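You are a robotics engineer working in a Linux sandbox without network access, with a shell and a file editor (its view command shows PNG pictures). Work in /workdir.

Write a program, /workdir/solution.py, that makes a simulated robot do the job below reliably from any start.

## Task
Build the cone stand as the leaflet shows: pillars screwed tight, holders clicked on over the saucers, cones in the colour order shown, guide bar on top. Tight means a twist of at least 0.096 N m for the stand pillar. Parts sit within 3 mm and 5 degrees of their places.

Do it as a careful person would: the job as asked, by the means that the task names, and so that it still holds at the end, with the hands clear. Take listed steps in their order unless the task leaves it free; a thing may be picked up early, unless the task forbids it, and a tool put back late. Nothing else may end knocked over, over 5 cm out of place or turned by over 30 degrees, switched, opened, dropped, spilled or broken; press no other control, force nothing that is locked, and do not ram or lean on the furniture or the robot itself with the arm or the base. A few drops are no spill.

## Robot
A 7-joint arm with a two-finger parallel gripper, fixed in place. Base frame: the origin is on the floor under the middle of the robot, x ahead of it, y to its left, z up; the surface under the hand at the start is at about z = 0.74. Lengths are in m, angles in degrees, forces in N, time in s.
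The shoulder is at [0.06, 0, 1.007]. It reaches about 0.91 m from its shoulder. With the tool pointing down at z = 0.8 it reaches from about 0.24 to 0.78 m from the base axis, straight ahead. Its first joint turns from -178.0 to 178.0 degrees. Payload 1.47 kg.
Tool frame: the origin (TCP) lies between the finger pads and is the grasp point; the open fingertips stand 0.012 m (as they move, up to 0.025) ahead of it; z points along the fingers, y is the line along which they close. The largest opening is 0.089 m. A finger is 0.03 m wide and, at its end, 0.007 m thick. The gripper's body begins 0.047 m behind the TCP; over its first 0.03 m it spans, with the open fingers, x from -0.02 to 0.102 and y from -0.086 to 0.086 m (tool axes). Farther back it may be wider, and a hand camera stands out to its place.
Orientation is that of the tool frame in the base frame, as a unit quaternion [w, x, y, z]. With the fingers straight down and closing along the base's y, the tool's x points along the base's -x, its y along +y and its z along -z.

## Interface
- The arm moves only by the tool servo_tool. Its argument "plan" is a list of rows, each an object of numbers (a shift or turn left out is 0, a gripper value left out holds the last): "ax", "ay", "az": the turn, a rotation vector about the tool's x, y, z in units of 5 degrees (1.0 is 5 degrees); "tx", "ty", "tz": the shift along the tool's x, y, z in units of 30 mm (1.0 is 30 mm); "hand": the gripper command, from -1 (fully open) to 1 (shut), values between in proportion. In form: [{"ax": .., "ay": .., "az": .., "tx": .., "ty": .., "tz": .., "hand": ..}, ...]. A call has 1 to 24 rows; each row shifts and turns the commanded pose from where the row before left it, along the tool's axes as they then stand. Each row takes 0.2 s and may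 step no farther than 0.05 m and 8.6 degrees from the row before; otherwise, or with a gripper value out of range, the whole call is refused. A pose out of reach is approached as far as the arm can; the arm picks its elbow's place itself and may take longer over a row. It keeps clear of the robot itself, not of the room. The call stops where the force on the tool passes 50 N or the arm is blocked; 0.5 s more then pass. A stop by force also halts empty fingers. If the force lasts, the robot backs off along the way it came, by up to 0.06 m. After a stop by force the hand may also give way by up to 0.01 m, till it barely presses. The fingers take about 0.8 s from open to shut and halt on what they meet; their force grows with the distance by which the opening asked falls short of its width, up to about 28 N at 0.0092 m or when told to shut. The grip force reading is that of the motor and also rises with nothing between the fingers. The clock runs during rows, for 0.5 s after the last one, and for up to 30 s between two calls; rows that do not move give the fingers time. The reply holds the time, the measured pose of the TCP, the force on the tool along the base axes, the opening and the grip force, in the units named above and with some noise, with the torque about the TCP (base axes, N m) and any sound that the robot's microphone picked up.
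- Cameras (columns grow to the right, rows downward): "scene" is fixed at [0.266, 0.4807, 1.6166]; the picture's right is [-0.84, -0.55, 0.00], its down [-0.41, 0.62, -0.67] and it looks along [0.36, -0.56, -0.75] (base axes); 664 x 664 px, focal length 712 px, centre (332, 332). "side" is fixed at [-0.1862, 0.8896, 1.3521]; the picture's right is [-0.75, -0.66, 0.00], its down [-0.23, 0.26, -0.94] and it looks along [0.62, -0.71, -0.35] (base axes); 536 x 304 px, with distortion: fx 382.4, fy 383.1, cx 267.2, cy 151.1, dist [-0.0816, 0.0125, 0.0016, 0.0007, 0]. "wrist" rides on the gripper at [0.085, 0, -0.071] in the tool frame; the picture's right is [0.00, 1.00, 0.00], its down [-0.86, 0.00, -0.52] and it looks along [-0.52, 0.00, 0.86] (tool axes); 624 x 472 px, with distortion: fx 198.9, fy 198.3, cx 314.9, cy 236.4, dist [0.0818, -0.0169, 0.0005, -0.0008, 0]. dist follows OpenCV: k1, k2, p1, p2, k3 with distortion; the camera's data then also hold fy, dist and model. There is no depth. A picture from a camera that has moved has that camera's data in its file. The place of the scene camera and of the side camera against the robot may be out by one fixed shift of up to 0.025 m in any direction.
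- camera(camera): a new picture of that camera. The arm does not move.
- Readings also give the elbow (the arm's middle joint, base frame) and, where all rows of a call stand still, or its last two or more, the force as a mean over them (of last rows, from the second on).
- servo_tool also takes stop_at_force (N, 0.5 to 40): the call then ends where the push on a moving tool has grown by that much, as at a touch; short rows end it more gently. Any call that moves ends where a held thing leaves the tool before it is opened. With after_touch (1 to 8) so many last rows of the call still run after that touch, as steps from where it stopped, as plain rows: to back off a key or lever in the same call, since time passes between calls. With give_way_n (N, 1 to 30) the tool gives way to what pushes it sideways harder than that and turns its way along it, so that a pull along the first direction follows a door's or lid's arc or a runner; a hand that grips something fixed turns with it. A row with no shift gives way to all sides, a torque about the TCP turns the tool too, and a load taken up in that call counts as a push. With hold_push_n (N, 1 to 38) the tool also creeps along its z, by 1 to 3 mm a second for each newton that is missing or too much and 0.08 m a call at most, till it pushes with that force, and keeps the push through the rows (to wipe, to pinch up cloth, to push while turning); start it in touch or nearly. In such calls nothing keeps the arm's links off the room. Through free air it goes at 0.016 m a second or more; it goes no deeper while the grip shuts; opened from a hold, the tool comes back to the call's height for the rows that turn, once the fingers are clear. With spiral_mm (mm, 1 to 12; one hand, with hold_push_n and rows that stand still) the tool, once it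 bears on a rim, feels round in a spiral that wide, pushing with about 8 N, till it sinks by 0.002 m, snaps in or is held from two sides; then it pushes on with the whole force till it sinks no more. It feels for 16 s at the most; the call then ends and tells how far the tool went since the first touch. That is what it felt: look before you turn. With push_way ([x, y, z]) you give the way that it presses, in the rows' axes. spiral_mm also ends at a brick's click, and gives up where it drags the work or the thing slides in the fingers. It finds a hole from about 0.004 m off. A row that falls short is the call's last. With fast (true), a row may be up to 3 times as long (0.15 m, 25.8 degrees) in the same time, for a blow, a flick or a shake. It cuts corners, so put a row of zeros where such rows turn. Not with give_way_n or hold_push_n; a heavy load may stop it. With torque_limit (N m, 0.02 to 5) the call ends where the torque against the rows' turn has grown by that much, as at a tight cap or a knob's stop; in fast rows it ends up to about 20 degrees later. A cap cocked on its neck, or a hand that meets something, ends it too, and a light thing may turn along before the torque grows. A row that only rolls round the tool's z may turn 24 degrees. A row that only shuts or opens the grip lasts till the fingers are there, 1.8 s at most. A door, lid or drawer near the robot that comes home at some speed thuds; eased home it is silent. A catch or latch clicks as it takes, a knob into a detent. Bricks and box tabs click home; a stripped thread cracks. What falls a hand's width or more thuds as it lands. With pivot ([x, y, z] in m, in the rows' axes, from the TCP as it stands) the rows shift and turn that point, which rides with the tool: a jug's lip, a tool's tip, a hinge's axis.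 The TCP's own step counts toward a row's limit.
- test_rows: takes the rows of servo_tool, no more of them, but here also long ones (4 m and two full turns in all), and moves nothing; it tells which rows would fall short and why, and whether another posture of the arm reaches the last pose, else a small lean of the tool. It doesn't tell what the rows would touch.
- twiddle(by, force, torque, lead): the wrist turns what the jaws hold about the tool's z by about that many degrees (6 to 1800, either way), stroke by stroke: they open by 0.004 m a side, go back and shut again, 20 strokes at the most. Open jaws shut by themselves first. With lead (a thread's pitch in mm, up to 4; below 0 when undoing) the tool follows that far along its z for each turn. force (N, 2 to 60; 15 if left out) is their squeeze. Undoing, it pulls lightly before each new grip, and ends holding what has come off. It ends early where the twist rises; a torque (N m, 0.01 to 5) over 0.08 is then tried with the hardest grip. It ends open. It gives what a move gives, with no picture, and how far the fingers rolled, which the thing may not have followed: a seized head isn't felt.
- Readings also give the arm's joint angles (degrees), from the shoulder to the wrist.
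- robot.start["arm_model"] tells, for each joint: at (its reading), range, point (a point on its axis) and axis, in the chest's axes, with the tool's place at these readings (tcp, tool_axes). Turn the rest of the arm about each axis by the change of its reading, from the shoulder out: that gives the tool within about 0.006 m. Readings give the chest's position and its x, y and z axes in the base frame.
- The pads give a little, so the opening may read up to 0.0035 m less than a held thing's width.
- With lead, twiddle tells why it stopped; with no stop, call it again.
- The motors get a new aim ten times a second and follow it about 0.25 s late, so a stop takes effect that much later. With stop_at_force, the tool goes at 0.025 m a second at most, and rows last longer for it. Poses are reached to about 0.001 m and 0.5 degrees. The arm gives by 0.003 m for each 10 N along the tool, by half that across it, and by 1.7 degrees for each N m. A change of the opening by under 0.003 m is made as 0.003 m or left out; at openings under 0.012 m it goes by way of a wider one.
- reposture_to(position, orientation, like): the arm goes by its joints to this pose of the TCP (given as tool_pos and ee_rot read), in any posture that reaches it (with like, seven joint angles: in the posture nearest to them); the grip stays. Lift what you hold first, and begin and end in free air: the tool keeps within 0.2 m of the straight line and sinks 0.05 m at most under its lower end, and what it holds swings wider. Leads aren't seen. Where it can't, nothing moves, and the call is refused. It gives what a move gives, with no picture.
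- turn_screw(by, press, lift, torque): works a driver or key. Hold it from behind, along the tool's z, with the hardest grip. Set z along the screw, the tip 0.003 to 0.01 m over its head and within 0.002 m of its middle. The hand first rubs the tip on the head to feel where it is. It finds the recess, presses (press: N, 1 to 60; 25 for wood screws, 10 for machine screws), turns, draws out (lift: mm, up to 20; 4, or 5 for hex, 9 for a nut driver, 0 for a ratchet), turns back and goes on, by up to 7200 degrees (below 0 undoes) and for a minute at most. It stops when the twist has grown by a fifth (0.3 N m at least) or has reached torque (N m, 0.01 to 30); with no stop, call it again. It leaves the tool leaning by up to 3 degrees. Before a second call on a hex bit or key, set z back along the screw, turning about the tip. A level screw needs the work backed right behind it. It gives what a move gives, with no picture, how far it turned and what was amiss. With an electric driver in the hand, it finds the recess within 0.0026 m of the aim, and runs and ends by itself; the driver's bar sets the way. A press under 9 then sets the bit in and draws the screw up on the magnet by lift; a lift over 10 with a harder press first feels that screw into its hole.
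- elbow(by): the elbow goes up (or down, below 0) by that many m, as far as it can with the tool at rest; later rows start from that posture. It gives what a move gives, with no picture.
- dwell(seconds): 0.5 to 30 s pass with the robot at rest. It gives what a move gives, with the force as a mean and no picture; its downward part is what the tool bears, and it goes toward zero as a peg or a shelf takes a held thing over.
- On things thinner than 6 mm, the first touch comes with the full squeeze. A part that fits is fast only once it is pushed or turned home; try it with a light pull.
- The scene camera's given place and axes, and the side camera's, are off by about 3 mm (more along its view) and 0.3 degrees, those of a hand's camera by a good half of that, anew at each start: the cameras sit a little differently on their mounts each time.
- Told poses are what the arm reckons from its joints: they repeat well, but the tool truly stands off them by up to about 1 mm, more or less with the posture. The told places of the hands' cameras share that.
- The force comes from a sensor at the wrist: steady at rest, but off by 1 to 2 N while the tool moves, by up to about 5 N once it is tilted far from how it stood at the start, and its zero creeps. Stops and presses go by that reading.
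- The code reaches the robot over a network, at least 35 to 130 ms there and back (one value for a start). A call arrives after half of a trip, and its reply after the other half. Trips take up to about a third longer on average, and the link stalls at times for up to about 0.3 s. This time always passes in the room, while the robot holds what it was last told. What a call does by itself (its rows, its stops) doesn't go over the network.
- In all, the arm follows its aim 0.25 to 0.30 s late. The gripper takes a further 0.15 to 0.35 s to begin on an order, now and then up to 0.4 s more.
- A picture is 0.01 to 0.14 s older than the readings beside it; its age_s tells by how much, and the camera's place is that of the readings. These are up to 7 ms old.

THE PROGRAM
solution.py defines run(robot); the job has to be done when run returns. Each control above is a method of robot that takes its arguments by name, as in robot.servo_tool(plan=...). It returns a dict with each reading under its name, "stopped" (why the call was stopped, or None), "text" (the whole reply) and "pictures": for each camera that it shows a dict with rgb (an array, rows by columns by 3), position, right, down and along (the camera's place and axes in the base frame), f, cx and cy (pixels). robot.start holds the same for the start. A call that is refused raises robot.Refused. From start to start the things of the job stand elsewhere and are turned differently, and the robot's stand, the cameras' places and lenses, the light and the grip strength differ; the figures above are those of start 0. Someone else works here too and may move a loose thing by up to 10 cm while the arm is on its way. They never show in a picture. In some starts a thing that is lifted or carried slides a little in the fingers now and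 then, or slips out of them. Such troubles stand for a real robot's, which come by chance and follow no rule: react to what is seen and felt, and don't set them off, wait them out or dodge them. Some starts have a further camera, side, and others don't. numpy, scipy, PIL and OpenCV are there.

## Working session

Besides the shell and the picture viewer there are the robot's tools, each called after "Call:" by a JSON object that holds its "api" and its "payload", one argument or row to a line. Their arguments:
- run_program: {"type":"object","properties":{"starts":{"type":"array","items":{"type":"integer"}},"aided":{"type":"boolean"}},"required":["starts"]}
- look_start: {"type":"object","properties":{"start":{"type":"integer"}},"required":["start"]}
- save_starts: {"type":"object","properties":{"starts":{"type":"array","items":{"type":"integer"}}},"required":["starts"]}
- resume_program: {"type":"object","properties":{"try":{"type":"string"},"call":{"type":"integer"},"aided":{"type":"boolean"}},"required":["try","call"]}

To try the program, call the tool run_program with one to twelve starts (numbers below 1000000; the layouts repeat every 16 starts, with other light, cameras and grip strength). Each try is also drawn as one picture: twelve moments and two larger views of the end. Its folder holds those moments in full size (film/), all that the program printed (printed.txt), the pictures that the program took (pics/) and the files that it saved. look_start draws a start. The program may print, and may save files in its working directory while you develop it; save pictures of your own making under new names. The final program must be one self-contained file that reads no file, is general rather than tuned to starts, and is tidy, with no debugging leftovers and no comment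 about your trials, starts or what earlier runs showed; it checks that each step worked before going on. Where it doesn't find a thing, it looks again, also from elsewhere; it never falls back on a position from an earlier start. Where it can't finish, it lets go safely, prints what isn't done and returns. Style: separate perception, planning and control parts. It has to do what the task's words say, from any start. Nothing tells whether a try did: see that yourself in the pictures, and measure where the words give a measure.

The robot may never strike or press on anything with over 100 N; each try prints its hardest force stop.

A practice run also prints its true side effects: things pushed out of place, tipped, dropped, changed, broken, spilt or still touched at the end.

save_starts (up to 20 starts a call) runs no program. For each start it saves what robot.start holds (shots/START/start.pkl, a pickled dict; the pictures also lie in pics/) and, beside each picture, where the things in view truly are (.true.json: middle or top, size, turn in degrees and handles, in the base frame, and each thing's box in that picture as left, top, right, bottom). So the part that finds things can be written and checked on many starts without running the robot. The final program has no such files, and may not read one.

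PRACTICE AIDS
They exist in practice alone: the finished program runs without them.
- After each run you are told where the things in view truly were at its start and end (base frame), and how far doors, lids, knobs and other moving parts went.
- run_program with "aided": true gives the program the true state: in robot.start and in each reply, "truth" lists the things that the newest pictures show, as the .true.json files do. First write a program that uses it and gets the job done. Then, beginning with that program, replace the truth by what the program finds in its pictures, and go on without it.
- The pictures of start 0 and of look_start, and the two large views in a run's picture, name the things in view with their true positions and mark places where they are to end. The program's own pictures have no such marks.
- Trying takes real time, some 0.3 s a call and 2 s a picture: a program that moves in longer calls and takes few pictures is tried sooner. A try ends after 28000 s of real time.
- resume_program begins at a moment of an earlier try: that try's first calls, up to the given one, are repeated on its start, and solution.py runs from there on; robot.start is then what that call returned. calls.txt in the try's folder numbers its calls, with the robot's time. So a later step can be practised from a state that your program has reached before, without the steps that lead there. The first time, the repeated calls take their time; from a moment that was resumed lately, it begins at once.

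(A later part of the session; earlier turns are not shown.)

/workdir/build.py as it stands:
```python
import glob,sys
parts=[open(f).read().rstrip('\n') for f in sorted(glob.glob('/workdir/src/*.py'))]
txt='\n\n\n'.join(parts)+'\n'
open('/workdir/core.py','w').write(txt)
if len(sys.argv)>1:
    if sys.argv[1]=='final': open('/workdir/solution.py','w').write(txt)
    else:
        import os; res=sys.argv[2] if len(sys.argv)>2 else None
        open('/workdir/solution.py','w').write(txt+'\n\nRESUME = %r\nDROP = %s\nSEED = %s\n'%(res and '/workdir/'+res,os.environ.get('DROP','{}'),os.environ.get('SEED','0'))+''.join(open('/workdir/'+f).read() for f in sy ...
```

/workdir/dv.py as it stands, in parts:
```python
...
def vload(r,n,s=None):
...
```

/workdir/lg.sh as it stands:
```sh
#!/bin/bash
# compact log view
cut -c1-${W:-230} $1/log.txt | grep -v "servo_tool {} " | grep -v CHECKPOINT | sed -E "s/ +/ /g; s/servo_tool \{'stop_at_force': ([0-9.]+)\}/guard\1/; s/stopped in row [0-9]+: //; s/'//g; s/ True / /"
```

Call:
{"api": "run_program", "payload": {
  "starts": [12,13,14,15],
  "aided": true
}}

```text
start 12: the program ran to its end; ended at 1236 s after 568 calls; force stops 0; side effects: none; picture: runs/027_start12/film.png
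truly, at the start (base frame, m): cone stand base middle [0.581, 0.082, 0.774], turned 168.0 degrees; cone saucer middle [0.489, 0.297, 0.755], turned -44.0 degrees; overlocker cone middle [0.728, 0.382, 0.799], turned -142.0 degrees; cone saucer middle [0.629, 0.292, 0.755], turned 121.0 degrees; overlocker cone middle [0.522, 0.4, 0.799], turned 90.0 degrees; cone saucer middle [0.712, 0.3, 0.755], turned 90.0 degrees; overlocker cone middle [0.617, 0.378, 0.799], turned -1.0 degrees; thread guide bar middle [0.617, -0.305, 0.761], turned 0.0 degrees; stand pillar middle [0.637, -0.235, 0.839], turned 90.0 degrees; stand pillar middle [0.717, -0.235, 0.839], turned 90.0 degrees; cone holder middle [0.628, -0.149, 0.764], turned -88.0 degrees; cone holder middle [0.704, -0.178, 0.764], turned 143.0 degrees; cone holder middle [0.543, -0.253, 0.764], turned -72.0 degrees
truly, at the end (base frame, m): cone stand base middle [0.581, 0.082, 0.774], turned 168.0 degrees; cone saucer middle [0.654, 0.062, 0.762], turned -46.0 degrees; overlocker cone middle [0.654, 0.061, 0.81], turned -139.0 degrees; cone saucer middle [0.507, 0.092, 0.762], turned -80.0 degrees; overlocker cone middle [0.58, 0.077, 0.81], turned 52.0 degrees; cone saucer middle [0.58, 0.078, 0.762], turned 86.0 degrees; overlocker cone middle [0.508, 0.092, 0.81], turned -107.0 degrees; thread guide bar middle [0.581, 0.077, 0.925], turned -12.0 degrees; stand pillar middle [0.706, 0.051, 0.846], turned 101.0 degrees; stand pillar middle [0.455, 0.103, 0.846], turned 113.0 degrees; cone holder middle [0.58, 0.077, 0.785], turned -79.0 degrees; cone holder middle [0.507, 0.092, 0.785], turned -92.0 degrees; cone holder middle [0.654, 0.062, 0.785], turned -46.0 degrees; cone stand leaflet middle [0.864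, 0.061, 0.873], turned -89.0 degrees; cone parts board middle [0.617, 0.35, 0.744], turned -90.0 degrees
The cone stand is built.
end 568 {'saucer': 2, 'holder': 2, 'bar': 1}

start 13: the program ran to its end; ended at 1464 s after 670 calls; force stops 1, the hardest at 50 N; side effects: none; picture: runs/027_start13/film.png
truly, at the start (base frame, m): cone stand base middle [0.572, -0.081, 0.774], turned -18.0 degrees; cone saucer middle [0.482, 0.112, 0.755], turned 66.0 degrees; overlocker cone middle [0.825, 0.255, 0.763], turned 66.0 degrees; cone saucer middle [0.603, 0.108, 0.755], turned 179.0 degrees; overlocker cone middle [0.488, 0.277, 0.799], turned 104.0 degrees; cone saucer middle [0.683, 0.134, 0.755], turned -85.0 degrees; overlocker cone middle [0.597, 0.252, 0.799], turned -125.0 degrees; thread guide bar middle [0.617, -0.455, 0.761], turned 0.0 degrees; stand pillar middle [0.637, -0.385, 0.839], turned 90.0 degrees; stand pillar middle [0.717, -0.385, 0.839], turned 90.0 degrees; cone holder middle [0.666, -0.333, 0.764], turned -118.0 degrees; cone holder middle [0.513, -0.17, 0.755], turned 136.0 degrees; cone holder middle [0.712, -0.224, 0.755], turned 40.0 degrees; cone parts board middle [0.608, 0.191, 0.744], turned -88.0 degrees; cone stand leaflet middle [0.862, -0.089, 0.873], turned -90.0 degrees
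truly, at the end (base frame, m): cone stand base middle [0.572, -0.08, 0.774], turned -18.0 degrees; cone saucer middle [0.645, -0.098, 0.762], turned 64.0 degrees; overlocker cone middle [0.504, -0.051, 0.81], turned -93.0 degrees; cone saucer middle [0.503, -0.052, 0.762], turned -164.0 degrees; overlocker cone middle [0.574, -0.075, 0.81], turned 162.0 degrees; cone saucer middle [0.573, -0.076, 0.762], turned -115.0 degrees; overlocker cone middle [0.646, -0.099, 0.81], turned -65.0 degrees; thread guide bar middle [0.574, -0.075, 0.925], turned -18.0 degrees; stand pillar middle [0.452, -0.036, 0.846], turned 151.0 degrees; stand pillar middle [0.696, -0.115, 0.846], turned 92.0 degrees; cone holder middle [0.574, -0.076, 0.785], turned 62.0 degrees; cone holder middle [0.503, -0.052, 0.785], turned 108.0 degrees; cone holder middle [0.645, -0.099, 0.785], turned 163.0 degrees; cone stand leaflet middle [0.862, -0.089, 0.873], turned -90.0 degrees; cone parts board middle [0.608, 0.192, 0.744], turned -88.0 degrees
153 T there is no room to put the saucer down as it is h
154 T there is no room to put the saucer down as it is h
188 T there is no room to put the saucer down as it is h
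189 T there is no room to put the saucer down as it is h
The cone stand is built.
end 670 {'saucer': 1, 'holder': 2, 'cone': 2}

start 14: the program ran to its end; ended at 2016 s after 1601 calls; force stops 0; side effects: stand pillar0 is still touched; picture: runs/027_start14/film.png
truly, at the start (base frame, m): cone stand base middle [0.556, -0.032, 0.774], turned 95.0 degrees; cone saucer middle [0.488, 0.199, 0.755], turned 17.0 degrees; overlocker cone middle [0.807, 0.403, 0.763], turned -36.0 degrees; cone saucer middle [0.578, 0.227, 0.755], turned 45.0 degrees; overlocker cone middle [0.474, 0.324, 0.799], turned -159.0 degrees; cone saucer middle [0.712, 0.2, 0.755], turned 90.0 degrees; overlocker cone middle [0.622, 0.326, 0.799], turned 2.0 degrees; thread guide bar middle [0.617, -0.405, 0.761], turned 0.0 degrees; stand pillar middle [0.637, -0.335, 0.839], turned 90.0 degrees; stand pillar middle [0.717, -0.335, 0.839], turned 90.0 degrees; cone holder middle [0.627, -0.278, 0.764], turned -93.0 degrees; cone holder middle [0.587, -0.344, 0.764], turned -78.0 degrees; cone holder middle [0.65, -0.18, 0.755], turned 140.0 degrees; cone parts board middle [0.617, 0.25, 0.744], turned -90.0 degrees; blue sample shorts middle [0.599, 0.493, 0.771], its own corners (two of the hem, then the upper outer ends) [[0.558, 0.453, 0.741], [0.685, 0.481, 0.742], [0.649, 0.531, 0.741], [0.514, 0.54, 0.741]], the middle of its top edge [0.603, 0.601, 0.744], 23% lying open
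truly, at the end (base frame, m): cone stand base middle [0.429, 0.037, 0.774], turned 163.0 degrees; cone saucer middle [0.488, 0.199, 0.755], turned 17.0 degrees; overlocker cone middle [0.807, 0.403, 0.763], turned -36.0 degrees; cone saucer middle [0.578, 0.227, 0.755], turned 45.0 degrees; overlocker cone middle [0.474, 0.324, 0.799], turned -159.0 degrees; cone saucer middle [0.712, 0.2, 0.755], turned 90.0 degrees; overlocker cone middle [0.622, 0.326, 0.799], turned 2.0 degrees; thread guide bar middle [0.617, -0.405, 0.761], turned 0.0 degrees; stand pillar middle [0.307, 0.075, 0.862], turned 132.0 degrees; stand pillar middle [0.395, 0.156, 0.751], turned 6.0 degrees; cone holder middle [0.627, -0.278, 0.764], turned -93.0 degrees; cone holder middle [0.588, -0.344, 0.764], turned -78.0 degrees; cone holder middle [0.667, -0.195, 0.755], turned 142.0 degrees; cone parts board middle [0.617, 0.25, 0.744], turned -90.0 degrees
136 T the pillar did not go on
139 T the base is not where it was
256 T the pillar did not go on
259 T the base is not where it was
274 T the pillar met something on its way down
359 T the pillar did not go on
440 T the pillar did not go on
447 T the pillar met something on its way down
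542 T the pillar did not go on
625 T the pillar did not go on
659 T the base is not where it was
754 T the pillar did not go on
854 T the pillar did not go on
897 T the pillar did not go on
984 T the pillar did not go on
996 T the pillar did not go on
1097 T the pillar did not go on
1173 T the pillar did not go on
1254 T the pillar did not go on
1280 T the pillar did not go on
1380 T the pillar did not go on
1450 T the pillar did not go on
1497 T the pillar did not go on
'calls'] > 1600 or _time.time() - _ST['t0'] > 5000: raise RuntimeError('watchdog')
                                                               ^^^^^^^^^^^^^^^^^^^^^^^^^^^^^^
RuntimeError: watchdog

end 1601 {'pillar': 1}

start 15: the program ran to its end; ended at 543 s after 186 calls; force stops 0; side effects: none; picture: runs/027_start15/film.png
truly, at the start (base frame, m): cone stand base middle [0.578, 0.061, 0.774], turned 8.0 degrees; cone saucer middle [0.485, 0.293, 0.755], turned 66.0 degrees; overlocker cone middle [0.755, 0.39, 0.799], turned 164.0 degrees; cone saucer middle [0.614, 0.292, 0.755], turned 91.0 degrees; overlocker cone middle [0.496, 0.388, 0.799], turned -138.0 degrees; cone saucer middle [0.709, 0.293, 0.755], turned 91.0 degrees; overlocker cone middle [0.653, 0.493, 0.768], turned 179.0 degrees; thread guide bar middle [0.617, -0.305, 0.761], turned 0.0 degrees; stand pillar middle [0.637, -0.235, 0.839], turned 90.0 degrees; stand pillar middle [0.717, -0.235, 0.839], turned 90.0 degrees; cone holder middle [0.566, -0.096, 0.755], turned 141.0 degrees; cone holder middle [0.577, -0.2, 0.764], turned -126.0 degrees; cone holder middle [0.526, -0.065, 0.755], turned -14.0 degrees; cone parts board middle [0.613, 0.342, 0.744], turned -89.0 degrees; blue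 sample shorts middle [0.602, 0.593, 0.767], its own corners (two of the hem, then the upper outer ends) [[0.558, 0.553, 0.741], [0.685, 0.582, 0.742], [0.65, 0.631, 0.741], [0.514, 0.64, 0.741]], the middle of its top edge [0.604, 0.701, 0.745], 24% lying open
truly, at the end (base frame, m): cone stand base middle [0.578, 0.061, 0.774], turned 8.0 degrees; cone saucer middle [0.632, 0.067, 0.784], turned 139.0 degrees; overlocker cone middle [0.755, 0.39, 0.799], turned 164.0 degrees; cone saucer middle [0.504, 0.055, 0.762], turned 26.0 degrees; overlocker cone middle [0.496, 0.388, 0.799], turned -138.0 degrees; cone saucer middle [0.577, 0.066, 0.762], turned 60.0 degrees; overlocker cone middle [0.653, 0.493, 0.768], turned 179.0 degrees; thread guide bar middle [0.617, -0.305, 0.761], turned 0.0 degrees; stand pillar middle [0.451, 0.048, 0.846], turned 104.0 degrees; stand pillar middle [0.704, 0.084, 0.846], turned 106.0 degrees; cone holder middle [0.566, -0.096, 0.755], turned 141.0 degrees; cone holder middle [0.577, -0.2, 0.764], turned -126.0 degrees; cone holder middle [0.526, -0.065, 0.755], turned -14.0 degrees; pillar parts board middle [0.617, -0.23, 0.749], turned -90.0 degrees; cone stand leaflet middle [0.862, 0.06, 0.873], turned -90.0 degrees
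147 T no part for the next step is found within reach
160 T no part for the next step is found within reach
173 T no part for the next step is found within reach
186 T no part for the next step is found within reach
3 and len(set(_TS[-4:])) == 1 and 'no part' in a[0]: raise RuntimeError('stuck')
                                                                       ^^^^^^^^^^^^^^^^^^^^^^^^^^^
RuntimeError: stuck

end 186 {'saucer': 1}
```

```bash
cd /workdir; W=170 ./lg.sh runs/027_start14 | awk '$1>=19 && $1<=275' | grep -v "guard" | awk '/lowered/{n++; printf "%s ", $5; next} {if(n){print ""; n=0}; print}' | cut -c1-170 | head -70
```

```text
 19 46.7 STOCK v1-9 missing [] base 0.56
 19 46.7 PICK pillar [ 0.637 -0.335 0.839] mount cost 0.0 lean 0 w 0.017
 21 64.9 reposture_to {} [0.4775, -0.0454, 1.0602] F [0.2, 0.1, -0.1] w 0.0888 J2 -11 J3 -0 J7 0 
 24 70.5 v10 refine pillar m0.45 err [-0.1 0.2 -0. ] tilt 0/0
 26 72.4 v11 refine pillar m0.47 err [-0.3 0.3 0. ] tilt 0/0
0.2 
 33 81.2 v12 held s0.30 pillar m0.44 err [-0.2 0.5 0.7] tilt 0/0 <- [-0.1 0.4 0.6] tilt 0/0
 35 84.6 v13 held s0.36 pillar m0.42 err [-0.6 -0.2 0.1] tilt 0/0 <- [-0.6 -0.1 0.1] tilt 0/0
 35 84.6 v13 track base m0.51 err [ 0.4 -0.2 -0.2] tilt 0/0 yaw 0.3
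 36 84.6 DROPPED pillar [0.5636, -0.1602, 0.9217]
3.6 
 39 89.0 v14 held s0.27 pillar m0.30 err [-0.3 -0.4 3.5] tilt 0/1 <- [-0.3 -0.2 3.6] tilt 0/1
 39 89.0 v14 track base m0.46 err [-0.4 -0.3 -2.2] tilt 0/1 yaw 0.0
25.7 26.0 30.4 34.9 38.1 39.5 45.3 50.3 54.4 58.4 63.5 69.0 73.8 80.3 84.6 84.5 89.6 95.7 100.3 97.6 
 136 178.7 TROUBLE the pillar did not go on
 139 182.0 v15 held s0.15 pillar m0.13 err [-5.4 5.2 30.9] tilt 8/3 <- [ 1.3 2.3 29.5] tilt 0/3
 139 182.0 v15 track False base m0.46 err [25.6 11.7 -6.2] tilt 0/3 yaw -12.0
 139 182.0 TROUBLE the base is not where it was
 141 185.9 TROUBLE the pillar has slipped
194.9 
 158 218.8 STOCK v16-21 missing [] base 0.46
 158 218.8 pillar m0.39 err [0.2 0.4 0.1] tilt 0/0 [ 0.717 -0.335 0.839]
 158 218.8 pillar m0.52 err [-0.4 -0.1 0.5] tilt 99/100 [ 0.35 -0.214 0.761]
 158 218.8 PICK pillar [ 0.717 -0.335 0.839] mount cost 1.0 lean 13 w 0.017
 161 236.4 v22 refine pillar m0.40 err [-0.2 0.5 0.1] tilt 0/0
 163 237.8 v23 refine pillar m0.40 err [-0.1 0.4 0.1] tilt 0/0
-0.1 
 168 245.0 v24 held s0.29 pillar m0.36 err [-0.3 0.2 -0.1] tilt 0/0 <- [-0.2 0.2 -0.1] tilt 0/0
 170 249.1 v25 held s0.29 pillar m0.36 err [-0.1 0.2 0.3] tilt 1/1 <- [-0.1 0.2 0.3] tilt 1/1
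 170 249.1 v25 track base m0.46 err [-0. -0.3 -4.9] tilt 0/3 yaw 0.2
0.8 
 174 253.5 v26 held s0.24 pillar m0.29 err [0.6 0.6 0.5] tilt 0/0 <- [0.6 0.5 0.5] tilt 0/0
 174 253.5 v26 track base m0.45 err [ 0.2 -0.3 -4.9] tilt 0/3 yaw 0.3
17.9 16.0 16.0 16.4 15.6 15.7 15.7 16.0 17.0 20.5 22.2 25.5 25.0 29.0 35.5 36.1 41.7 43.6 48.2 51.7 
 256 333.9 TROUBLE the pillar did not go on
 259 336.7 v27 held s0.24 pillar m0.26 err [-2.6 0.6 3.6] tilt 8/8 <- [-8.6 3.1 5.4] tilt 0/8
 259 336.7 v27 track False base m0.45 err [ 75.2 32.7 -20.9] tilt 0/8 yaw -44.7
 259 336.7 TROUBLE the base is not where it was
 262 341.0 v28 held s0.33 pillar m0.33 err [-1.1 0.8 4.2] tilt 28/28 <- [-6.5 4.7 2.6] tilt 20/28
 264 344.0 v29 held s0.26 pillar m0.31 err [0.2 0.3 0.3] tilt 28/25 <- [-0.4 -0. 4.4] tilt 28/25
 266 346.8 v30 held s0.20 pillar m0.21 err [ 0.9 -0.4 0.7] tilt 28/25 <- [ 0.9 -0.6 0.8] tilt 28/25
 266 346.8 STOCK v28-30 missing [] base 0.45
 266 346.8 pillar m0.58 err [0.7 0.8 2.4] tilt 89/90 [ 0.318 -0.213 0.75 ]
 268 358.6 v31 held s0.24 pillar m0.28 err [-2.1 -3.1 0.5] tilt 0/3 <- [-2.1 -3.2 0.6] tilt 0/3
25.1 
 271 361.0 v32 held s0.20 pillar m0.20 err [ -2.4 -4.3 -32.4] tilt 0/4 <- [ -2.4 -4.3 -32.4] tilt 0/4
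16.2 
 274 364.1 TROUBLE the pillar met something on its way down
```

```bash
cd /workdir; W=170 ./lg.sh runs/027_start15 | grep -A6 "DROPPED" | cut -c1-170; echo; W=230 ./lg.sh runs/027_start13 | grep -B4 -A4 "50 N\|passed\|back" | cut -c1-230 | head -30; echo;  W=170 ./lg.sh runs/027_start13 | awk '$1>=125 && $1<=215' | grep -v "guard\|track" | head -50
```

```text
 132 425.4 DROPPED saucer [0.6517, 0.0773, 0.871]
 133 430.8 TROUBLE a move was stopped: test drop
 147 454.5 STOCK v38-43 missing [] base 0.43
 147 454.5 saucer m0.36 err [ 0.7 -0. 0.8] tilt 65/65 [0.633 0.067 0.785]
 147 454.5 TROUBLE no part for the next step is found within reach
 160 484.7 STOCK v44-49 missing [] base 0.43
 160 484.7 saucer m0.32 err [0.5 0.1 0.9] tilt 66/65 [0.633 0.067 0.785]

 306 753.7 lowered, left 30.8 mm, xy off [1. 0.1]
 307 756.8 servo_tool {hold_push_n: 15.0, give_way_n: 1.0} [0.5085, -0.0569, 0.8536] F [-2.0, 1.0, 15.9] w 0.0 J2 6 J3 -2 J7 52 
 308 759.8 servo_tool {hold_push_n: 22.0, give_way_n: 1.0} [0.5083, -0.057, 0.838] F [-3.6, 1.5, 23.5] w 0.0 J2 8 J3 -2 J7 51 
 309 762.9 servo_tool {hold_push_n: 28.0, give_way_n: 1.0} [0.5082, -0.0571, 0.8379] F [0.5, 0.4, 27.7] w 0.0 J2 8 J3 -2 J7 51 
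 310 765.8 servo_tool {hold_push_n: 33.0, give_way_n: 1.0} [0.5067, -0.0571, 0.8343] F [-1.6, 1.1, 3.1] w 0.0 J2 8 J3 -2 J7 52 heard: snap | the force on the tool passed its limit at 50 N (the readings
 311 768.1 servo_tool {hold_push_n: 1.0, give_way_n: 1.0} [0.5069, -0.057, 0.8354] F [0.0, 0.7, 0.8] w 0.0 J2 8 J3 -2 J7 52 
 313 769.9 v84 track base m0.45 err [-0.6 0.3 -0. ] tilt 0/0 yaw 0.0
 313 769.9 PICK holder [ 0.666 -0.332 0.764] rest cost 5.0 lean 0 w 0.031
 316 780.5 v85 refine holder m0.27 err [ 0.7 0.5 -0.4] tilt 96/96

 125 413.5 v30 refine saucer m0.46 err [0.2 0.8 0. ] tilt 0/0
 125 413.5 ends False 1.27
 128 419.0 lowered, left -0.1 mm, xy off [-0.8 0.3]
 131 422.3 v31 held s0.26 saucer m0.28 err [ 0.2 0.5 -0.3] tilt 0/0 <- [ 0.3 0.4 -0.4] tilt 0/0
 133 425.6 v32 held s0.22 saucer m0.18 err [ 0.3 0.7 -0.1] tilt 0/0 <- [ 0.2 0.5 -0. ] tilt 0/0
 134 428.5 lowered, left -0.5 mm, xy off [ 0.2 -0.1]
 135 428.5 v33 held s0.24 saucer m0.25 err [-0.3 0.6 -0.5] tilt 0/0 <- [-0.3 0.6 -0.5] tilt 0/0
 136 434.0 lowered, left 3.1 mm, xy off [-0.2 -0.7]
 139 437.1 v34 seated saucer m0.28 err [ 0.2 0.9 -0.1] tilt 0/0
 139 437.1 PICK saucer [0.482 0.112 0.753] mount cost 1.9 lean 8 w 0.058
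 142 442.5 v35 refine saucer m0.30 err [ 0.3 0.7 -1.7] tilt 3/0
 144 444.4 v36 refine saucer m0.32 err [ 0.6 0.6 -1.2] tilt 8/0
 144 444.4 ends False 1.04
 148 450.8 lowered, left 0.6 mm, xy off [ 0. -0.2]
 151 454.0 v37 held s0.18 saucer m0.18 err [ 0.6 1. -0.8] tilt 8/0 <- [ 0.6 0.9 -0.7] tilt 8/0
 153 457.5 v38 held s0.23 saucer m0.28 err [-1.1 -0.6 -2. ] tilt 7/8 <- [ 1.1 0.6 -1.2] tilt 0/8
 153 457.5 TROUBLE there is no room to put the saucer down as it is held
 154 459.5 TROUBLE there is no room to put the saucer down as it is held
 157 464.9 v39 held s0.27 saucer m0.38 err [-0.9 -0.6 -0.9] tilt 7/6 <- [-0.9 -0.6 -0.9] tilt 7/6
 158 467.9 lowered, left -0.2 mm, xy off [-0.8 -0.3]
 161 469.7 v40 held s0.26 saucer m0.32 err [-1.4 -0.6 -1.5] tilt 8/6 <- [-1.4 -0.6 -1.5] tilt 8/6
 162 471.5 lowered, left 10.3 mm, xy off [0.4 0.3]
 177 497.8 STOCK v41-46 missing [] base 0.45
 177 497.8 saucer m0.41 err [-0.1 0.8 -0.9] tilt 1/0 [0.484 0.114 0.754]
 177 497.8 PICK saucer [0.484 0.114 0.754] mount cost 1.8 lean 8 w 0.058
 180 514.6 v47 refine saucer m0.30 err [ 0.6 1.2 -0.8] tilt 2/0
 182 516.5 v48 refine saucer m0.26 err [ 0.7 1.2 -0.5] tilt 7/0
 182 516.5 ends False 1.1
 185 522.0 lowered, left 0.3 mm, xy off [0.1 0.5]
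 188 525.7 v49 held s0.26 saucer m0.32 err [-1. -0.1 -1. ] tilt 1/0 <- [ 0.5 0.8 -0.9] tilt 7/0
 188 525.7 TROUBLE there is no room to put the saucer down as it is held
 189 527.6 TROUBLE there is no room to put the saucer down as it is held
 192 531.1 v50 held s0.29 saucer m0.37 err [-1. 0.3 -0.9] tilt 7/6 <- [-0.9 0.2 -0.9] tilt 7/6
 193 533.9 lowered, left 0.9 mm, xy off [ 0.1 -0.7]
 195 534.8 v51 held s0.25 saucer m0.30 err [-0.8 0.4 -0.4] tilt 7/6 <- [-0.8 0.3 -0.4] tilt 7/6
 196 536.5 lowered, left 10.2 mm, xy off [-0.2 -0.2]
 211 563.1 STOCK v52-57 missing [] base 0.45
 211 563.1 saucer m0.36 err [-0.1 0.4 -0.1] tilt 0/0 [0.486 0.114 0.755]
 211 563.1 PICK saucer [0.486 0.114 0.755] mount cost 1.8 lean 7 w 0.058
 215 580.9 v58 refine saucer m0.33 err [ 0.1 0.7 -0.1] tilt 0/0
```

```bash
cd /workdir; W=150 ./lg.sh runs/027_start14 | awk '($1>=36 && $1<=70) || ($1>=174 && $1<=232)' | grep "guard" | cut -c1-110; echo; sed -n 36,56p runs/027_start14/joints.txt | cut -c1-60; echo; W=150 ./lg.sh runs/026_start6 | awk '$1>=30 && $1<=52' | grep "guard\|twiddle" | cut -c1-150
```

```text
 37 88.2 guard4.0 [0.5636, -0.1602, 0.9217] F [0.3, -0.5, 0.1] w 0.0173 J2 14 J3 -6 J7 6 
 47 96.2 guard4.0 [0.5611, -0.1664, 0.9355] F [0.6, 0.1, -9.3] w 0.0168 J2 13 J3 -6 J7 5 TOUCH
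 52 100.8 guard4.0 [0.5627, -0.1604, 0.9358] F [0.8, 0.1, -8.9] w 0.0173 J2 13 J3 -6 J7 6 TOUCH
 57 105.2 guard4.0 [0.564, -0.1614, 0.9402] F [0.4, -1.6, -9.0] w 0.0173 J2 13 J3 -6 J7 6 TOUCH
 62 109.5 guard4.0 [0.5627, -0.1604, 0.9447] F [0.6, -2.3, -8.7] w 0.0177 J2 12 J3 -6 J7 6 TOUCH
 67 113.9 guard4.0 [0.5616, -0.1599, 0.9479] F [0.7, -1.9, -9.4] w 0.0177 J2 12 J3 -6 J7 6 TOUCH
 179 258.6 guard4.0 [0.4501, -0.2277, 0.9156] F [-0.3, -0.4, 0.5] w 0.0168 J2 -8 J3 -9 J7 -9 TOUCH
 184 263.4 guard4.0 [0.4522, -0.2221, 0.9137] F [-1.8, 1.9, 0.0] w 0.0173 J2 -8 J3 -8 J7 -8 TOUCH
 189 267.9 guard4.0 [0.4542, -0.2235, 0.9137] F [-1.9, -0.4, -2.8] w 0.0173 J2 -7 J3 -8 J7 -8 TOUCH
 194 272.2 guard4.0 [0.4535, -0.2215, 0.9141] F [-3.0, 1.2, -3.8] w 0.0173 J2 -7 J3 -8 J7 -8 TOUCH
 199 276.8 guard4.0 [0.4518, -0.2235, 0.9133] F [-1.3, -2.0, -3.0] w 0.0173 J2 -8 J3 -9 J7 -8 TOUCH
 202 279.9 guard4.0 [0.4516, -0.2256, 0.9134] F [-1.5, -0.6, -2.5] w 0.0173 J2 -8 J3 -9 J7 -9 TOUCH
 206 283.9 guard4.0 [0.452, -0.2271, 0.9134] F [-1.2, -1.2, -2.2] w 0.0173 J2 -7 J3 -9 J7 -9 TOUCH
 211 288.6 guard4.0 [0.4536, -0.2269, 0.9137] F [-1.7, -0.7, -2.7] w 0.0173 J2 -7 J3 -9 J7 -8 TOUCH
 216 293.4 guard4.0 [0.4552, -0.2252, 0.9147] F [0.7, -3.0, -10.8] w 0.0173 J2 -7 J3 -9 J7 -9 TOUCH
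 221 298.7 guard4.0 [0.4531, -0.2221, 0.9182] F [0.5, -1.9, -11.5] w 0.0177 J2 -8 J3 -9 J7 -9 TOUCH
 224 301.6 guard4.0 [0.4513, -0.2229, 0.9199] F [0.3, -0.7, -12.6] w 0.0179 J2 -8 J3 -9 J7 -9 TOUCH
 227 304.4 guard4.0 [0.4502, -0.2247, 0.9232] F [0.0, -0.9, -13.1] w 0.0179 J2 -9 J3 -9 J7 -8 TOUCH
 232 310.7 guard4.0 [0.4508, -0.2266, 0.9227] F [0.1, 0.3, -13.8] w 0.0177 J2 -8 J3 -10 J7 -9 TOUCH

37 servo_tool [0.5636, -0.1602, 0.9217] [-12.4, 13.8, -5.9, 
38 servo_tool [0.5622, -0.159, 0.9244] [-12.1, 13.4, -5.8, 1
39 camera None None
40 servo_tool [0.562, -0.1614, 0.931] [-12.4, 13.0, -5.9, 10
41 servo_tool [0.5625, -0.1609, 0.9314] [-12.3, 12.9, -6.0, 
42 servo_tool [0.5623, -0.1611, 0.931] [-12.3, 12.8, -5.9, 1
43 servo_tool [0.5624, -0.158, 0.9357] [-11.9, 12.3, -5.9, 1
44 servo_tool [0.5594, -0.1639, 0.9373] [-12.4, 12.2, -6.2, 
45 servo_tool [0.5605, -0.165, 0.9376] [-12.5, 12.4, -6.2, 1
46 servo_tool [0.5603, -0.1656, 0.9371] [-12.6, 12.4, -6.2, 
47 servo_tool [0.5611, -0.1664, 0.9355] [-12.6, 12.6, -6.2, 
48 servo_tool [0.5606, -0.1655, 0.9408] [-12.4, 12.2, -6.2, 
49 servo_tool [0.5623, -0.1633, 0.9437] [-12.2, 12.2, -6.2, 
50 servo_tool [0.5621, -0.1614, 0.9415] [-12.3, 12.4, -6.1, 
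51 servo_tool [0.5625, -0.1606, 0.9414] [-12.2, 12.4, -6.1, 
52 servo_tool [0.5627, -0.1604, 0.9358] [-12.3, 12.7, -6.0, 
53 servo_tool [0.5618, -0.1599, 0.941] [-12.0, 12.4, -6.1, 1
54 servo_tool [0.5632, -0.1609, 0.9413] [-12.2, 12.6, -6.1, 
55 servo_tool [0.5641, -0.1605, 0.9418] [-12.2, 12.8, -6.0, 
56 servo_tool [0.563, -0.1608, 0.9414] [-12.3, 12.3, -6.1, 1
57 servo_tool [0.564, -0.1614, 0.9402] [-12.2, 12.6, -6.1, 1

 30 76.8 guard4.0 [0.6427, -0.2274, 0.8935] F [-0.3, 0.0, 0.4] w 0.0373 J2 34 J3 -8 J7 -25 
 36 85.8 guard4.0 [0.6866, -0.0451, 0.9166] F [0.1, 0.1, -0.7] w 0.0168 J2 34 J3 -4 J7 -2 
 42 91.5 guard4.0 [0.687, -0.0499, 0.9094] F [0.5, -0.1, 0.5] w 0.0168 J2 34 J3 -5 J7 -2 TOUCH
 46 95.5 guard4.0 [0.6875, -0.0456, 0.9055] F [0.3, -0.2, -1.0] w 0.0168 J2 34 J3 -4 J7 -1 TOUCH
 48 159.7 twiddle {by: 1800, force: 15, torque: 0.13, lead: 1.25} [0.6879, -0.0457, 0.9014] F [-0.2, 0.1, 0.3] w 0.0261 J2 39 J3 -31 J7
 49 194.3 twiddle {by: 1800, force: 15, torque: 0.13, lead: 1.25} [0.6876, -0.0463, 0.9002] F [0.0, 0.1, 0.1] w 0.0264 J2 37 J3 -20 J7 
```

```bash
cd /workdir; for d in runs/026_* runs/027_start1[235]; do W=150 ./lg.sh $d | awk '/PICK pillar/{p=1;printf "\n  "} /PICK saucer/{exit} p&&/lowered/{printf "%s ", $5} /TROUBLE/{printf "T "} /twiddle/{printf "| "}'; done; echo; python - <<'E'
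from dv import *
for n in (13,14,15,24,25,26):
    v,sc,d=vload(27,n,14); print(n,[(t['name'][-6:],t['centre'],t['tilt'],t['yaw']) for t in d['truth'] if 'base' in t['name'] or 'stand pillar' in t['name']])
E
```

```text
  -0.0 -0.3 12.6 8.8 | | 
  0.6 0.2 12.5 8.3 -0.9 | | 
  -0.4 -0.1 12.3 8.5 | | 
  0.2 0.3 12.5 8.6 -0.5 | | 
  0.2 -0.4 12.1 15.9 15.7 15.6 19.4 19.3 19.3 19.4 19.5 19.4 19.4 19.4 19.0 19.2 19.2 19.2 10.3 T 0.2 13.2 9.3 0.2 | | 
  0.1 -0.7 11.8 7.9 -0.6 | | 
  -0.7 -0.7 12.1 8.2 | | 
  -0.3 1.0 11.9 7.9 -1.0 | | 
  -0.3 -0.3 11.8 7.9 | | 
  -0.8 9.7 15.8 11.9 -0.7 | | 
  -0.4 -0.3 11.9 8.2 | | 
  -0.3 0.1 12.1 7.9 -0.5 | | 
  0.8 -0.1 12.3 12.5 8.4 | | 
  -1.1 -0.0 12.2 8.0 -1.1 | | 
  0.8 0.5 12.4 8.3 | | 
  -0.4 -1.4 11.9 12.1 8.0 -0.7 | | 
  -0.5 0.6 12.5 8.4 | | 
  -0.6 -0.7 12.3 8.1 -1.2 | | 
13 [('d base', [0.556, -0.032, 0.774], 0, 95.0), ('pillar', [0.562, -0.16, 0.888], 0, 125.0), ('pillar', [0.717, -0.335, 0.839], 0, 90.0)]
14 [('d base', [0.556, -0.032, 0.776], 1, 95.0), ('pillar', [0.562, -0.159, 0.854], 1, 125.0), ('pillar', [0.717, -0.335, 0.839], 0, 90.0)]
15 [('d base', [0.53, -0.044, 0.78], 3, 107.0), ('pillar', [0.562, -0.165, 0.863], 3, 125.0), ('pillar', [0.717, -0.335, 0.839], 0, 90.0)]
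24 [('d base', [0.474, -0.097, 0.779], 3, 82.0), ('pillar', [0.35, -0.214, 0.761], 100, -15.0), ('pillar', [0.717, -0.335, 0.879], 0, 90.0)]
25 [('d base', [0.474, -0.097, 0.779], 3, 82.0), ('pillar', [0.35, -0.214, 0.761], 100, -15.0), ('pillar', [0.453, -0.225, 0.89], 1, 68.0)]
26 [('d base', [0.474, -0.097, 0.779], 3, 82.0), ('pillar', [0.35, -0.214, 0.761], 100, -15.0), ('pillar', [0.451, -0.224, 0.863], 0, 68.0)]
```

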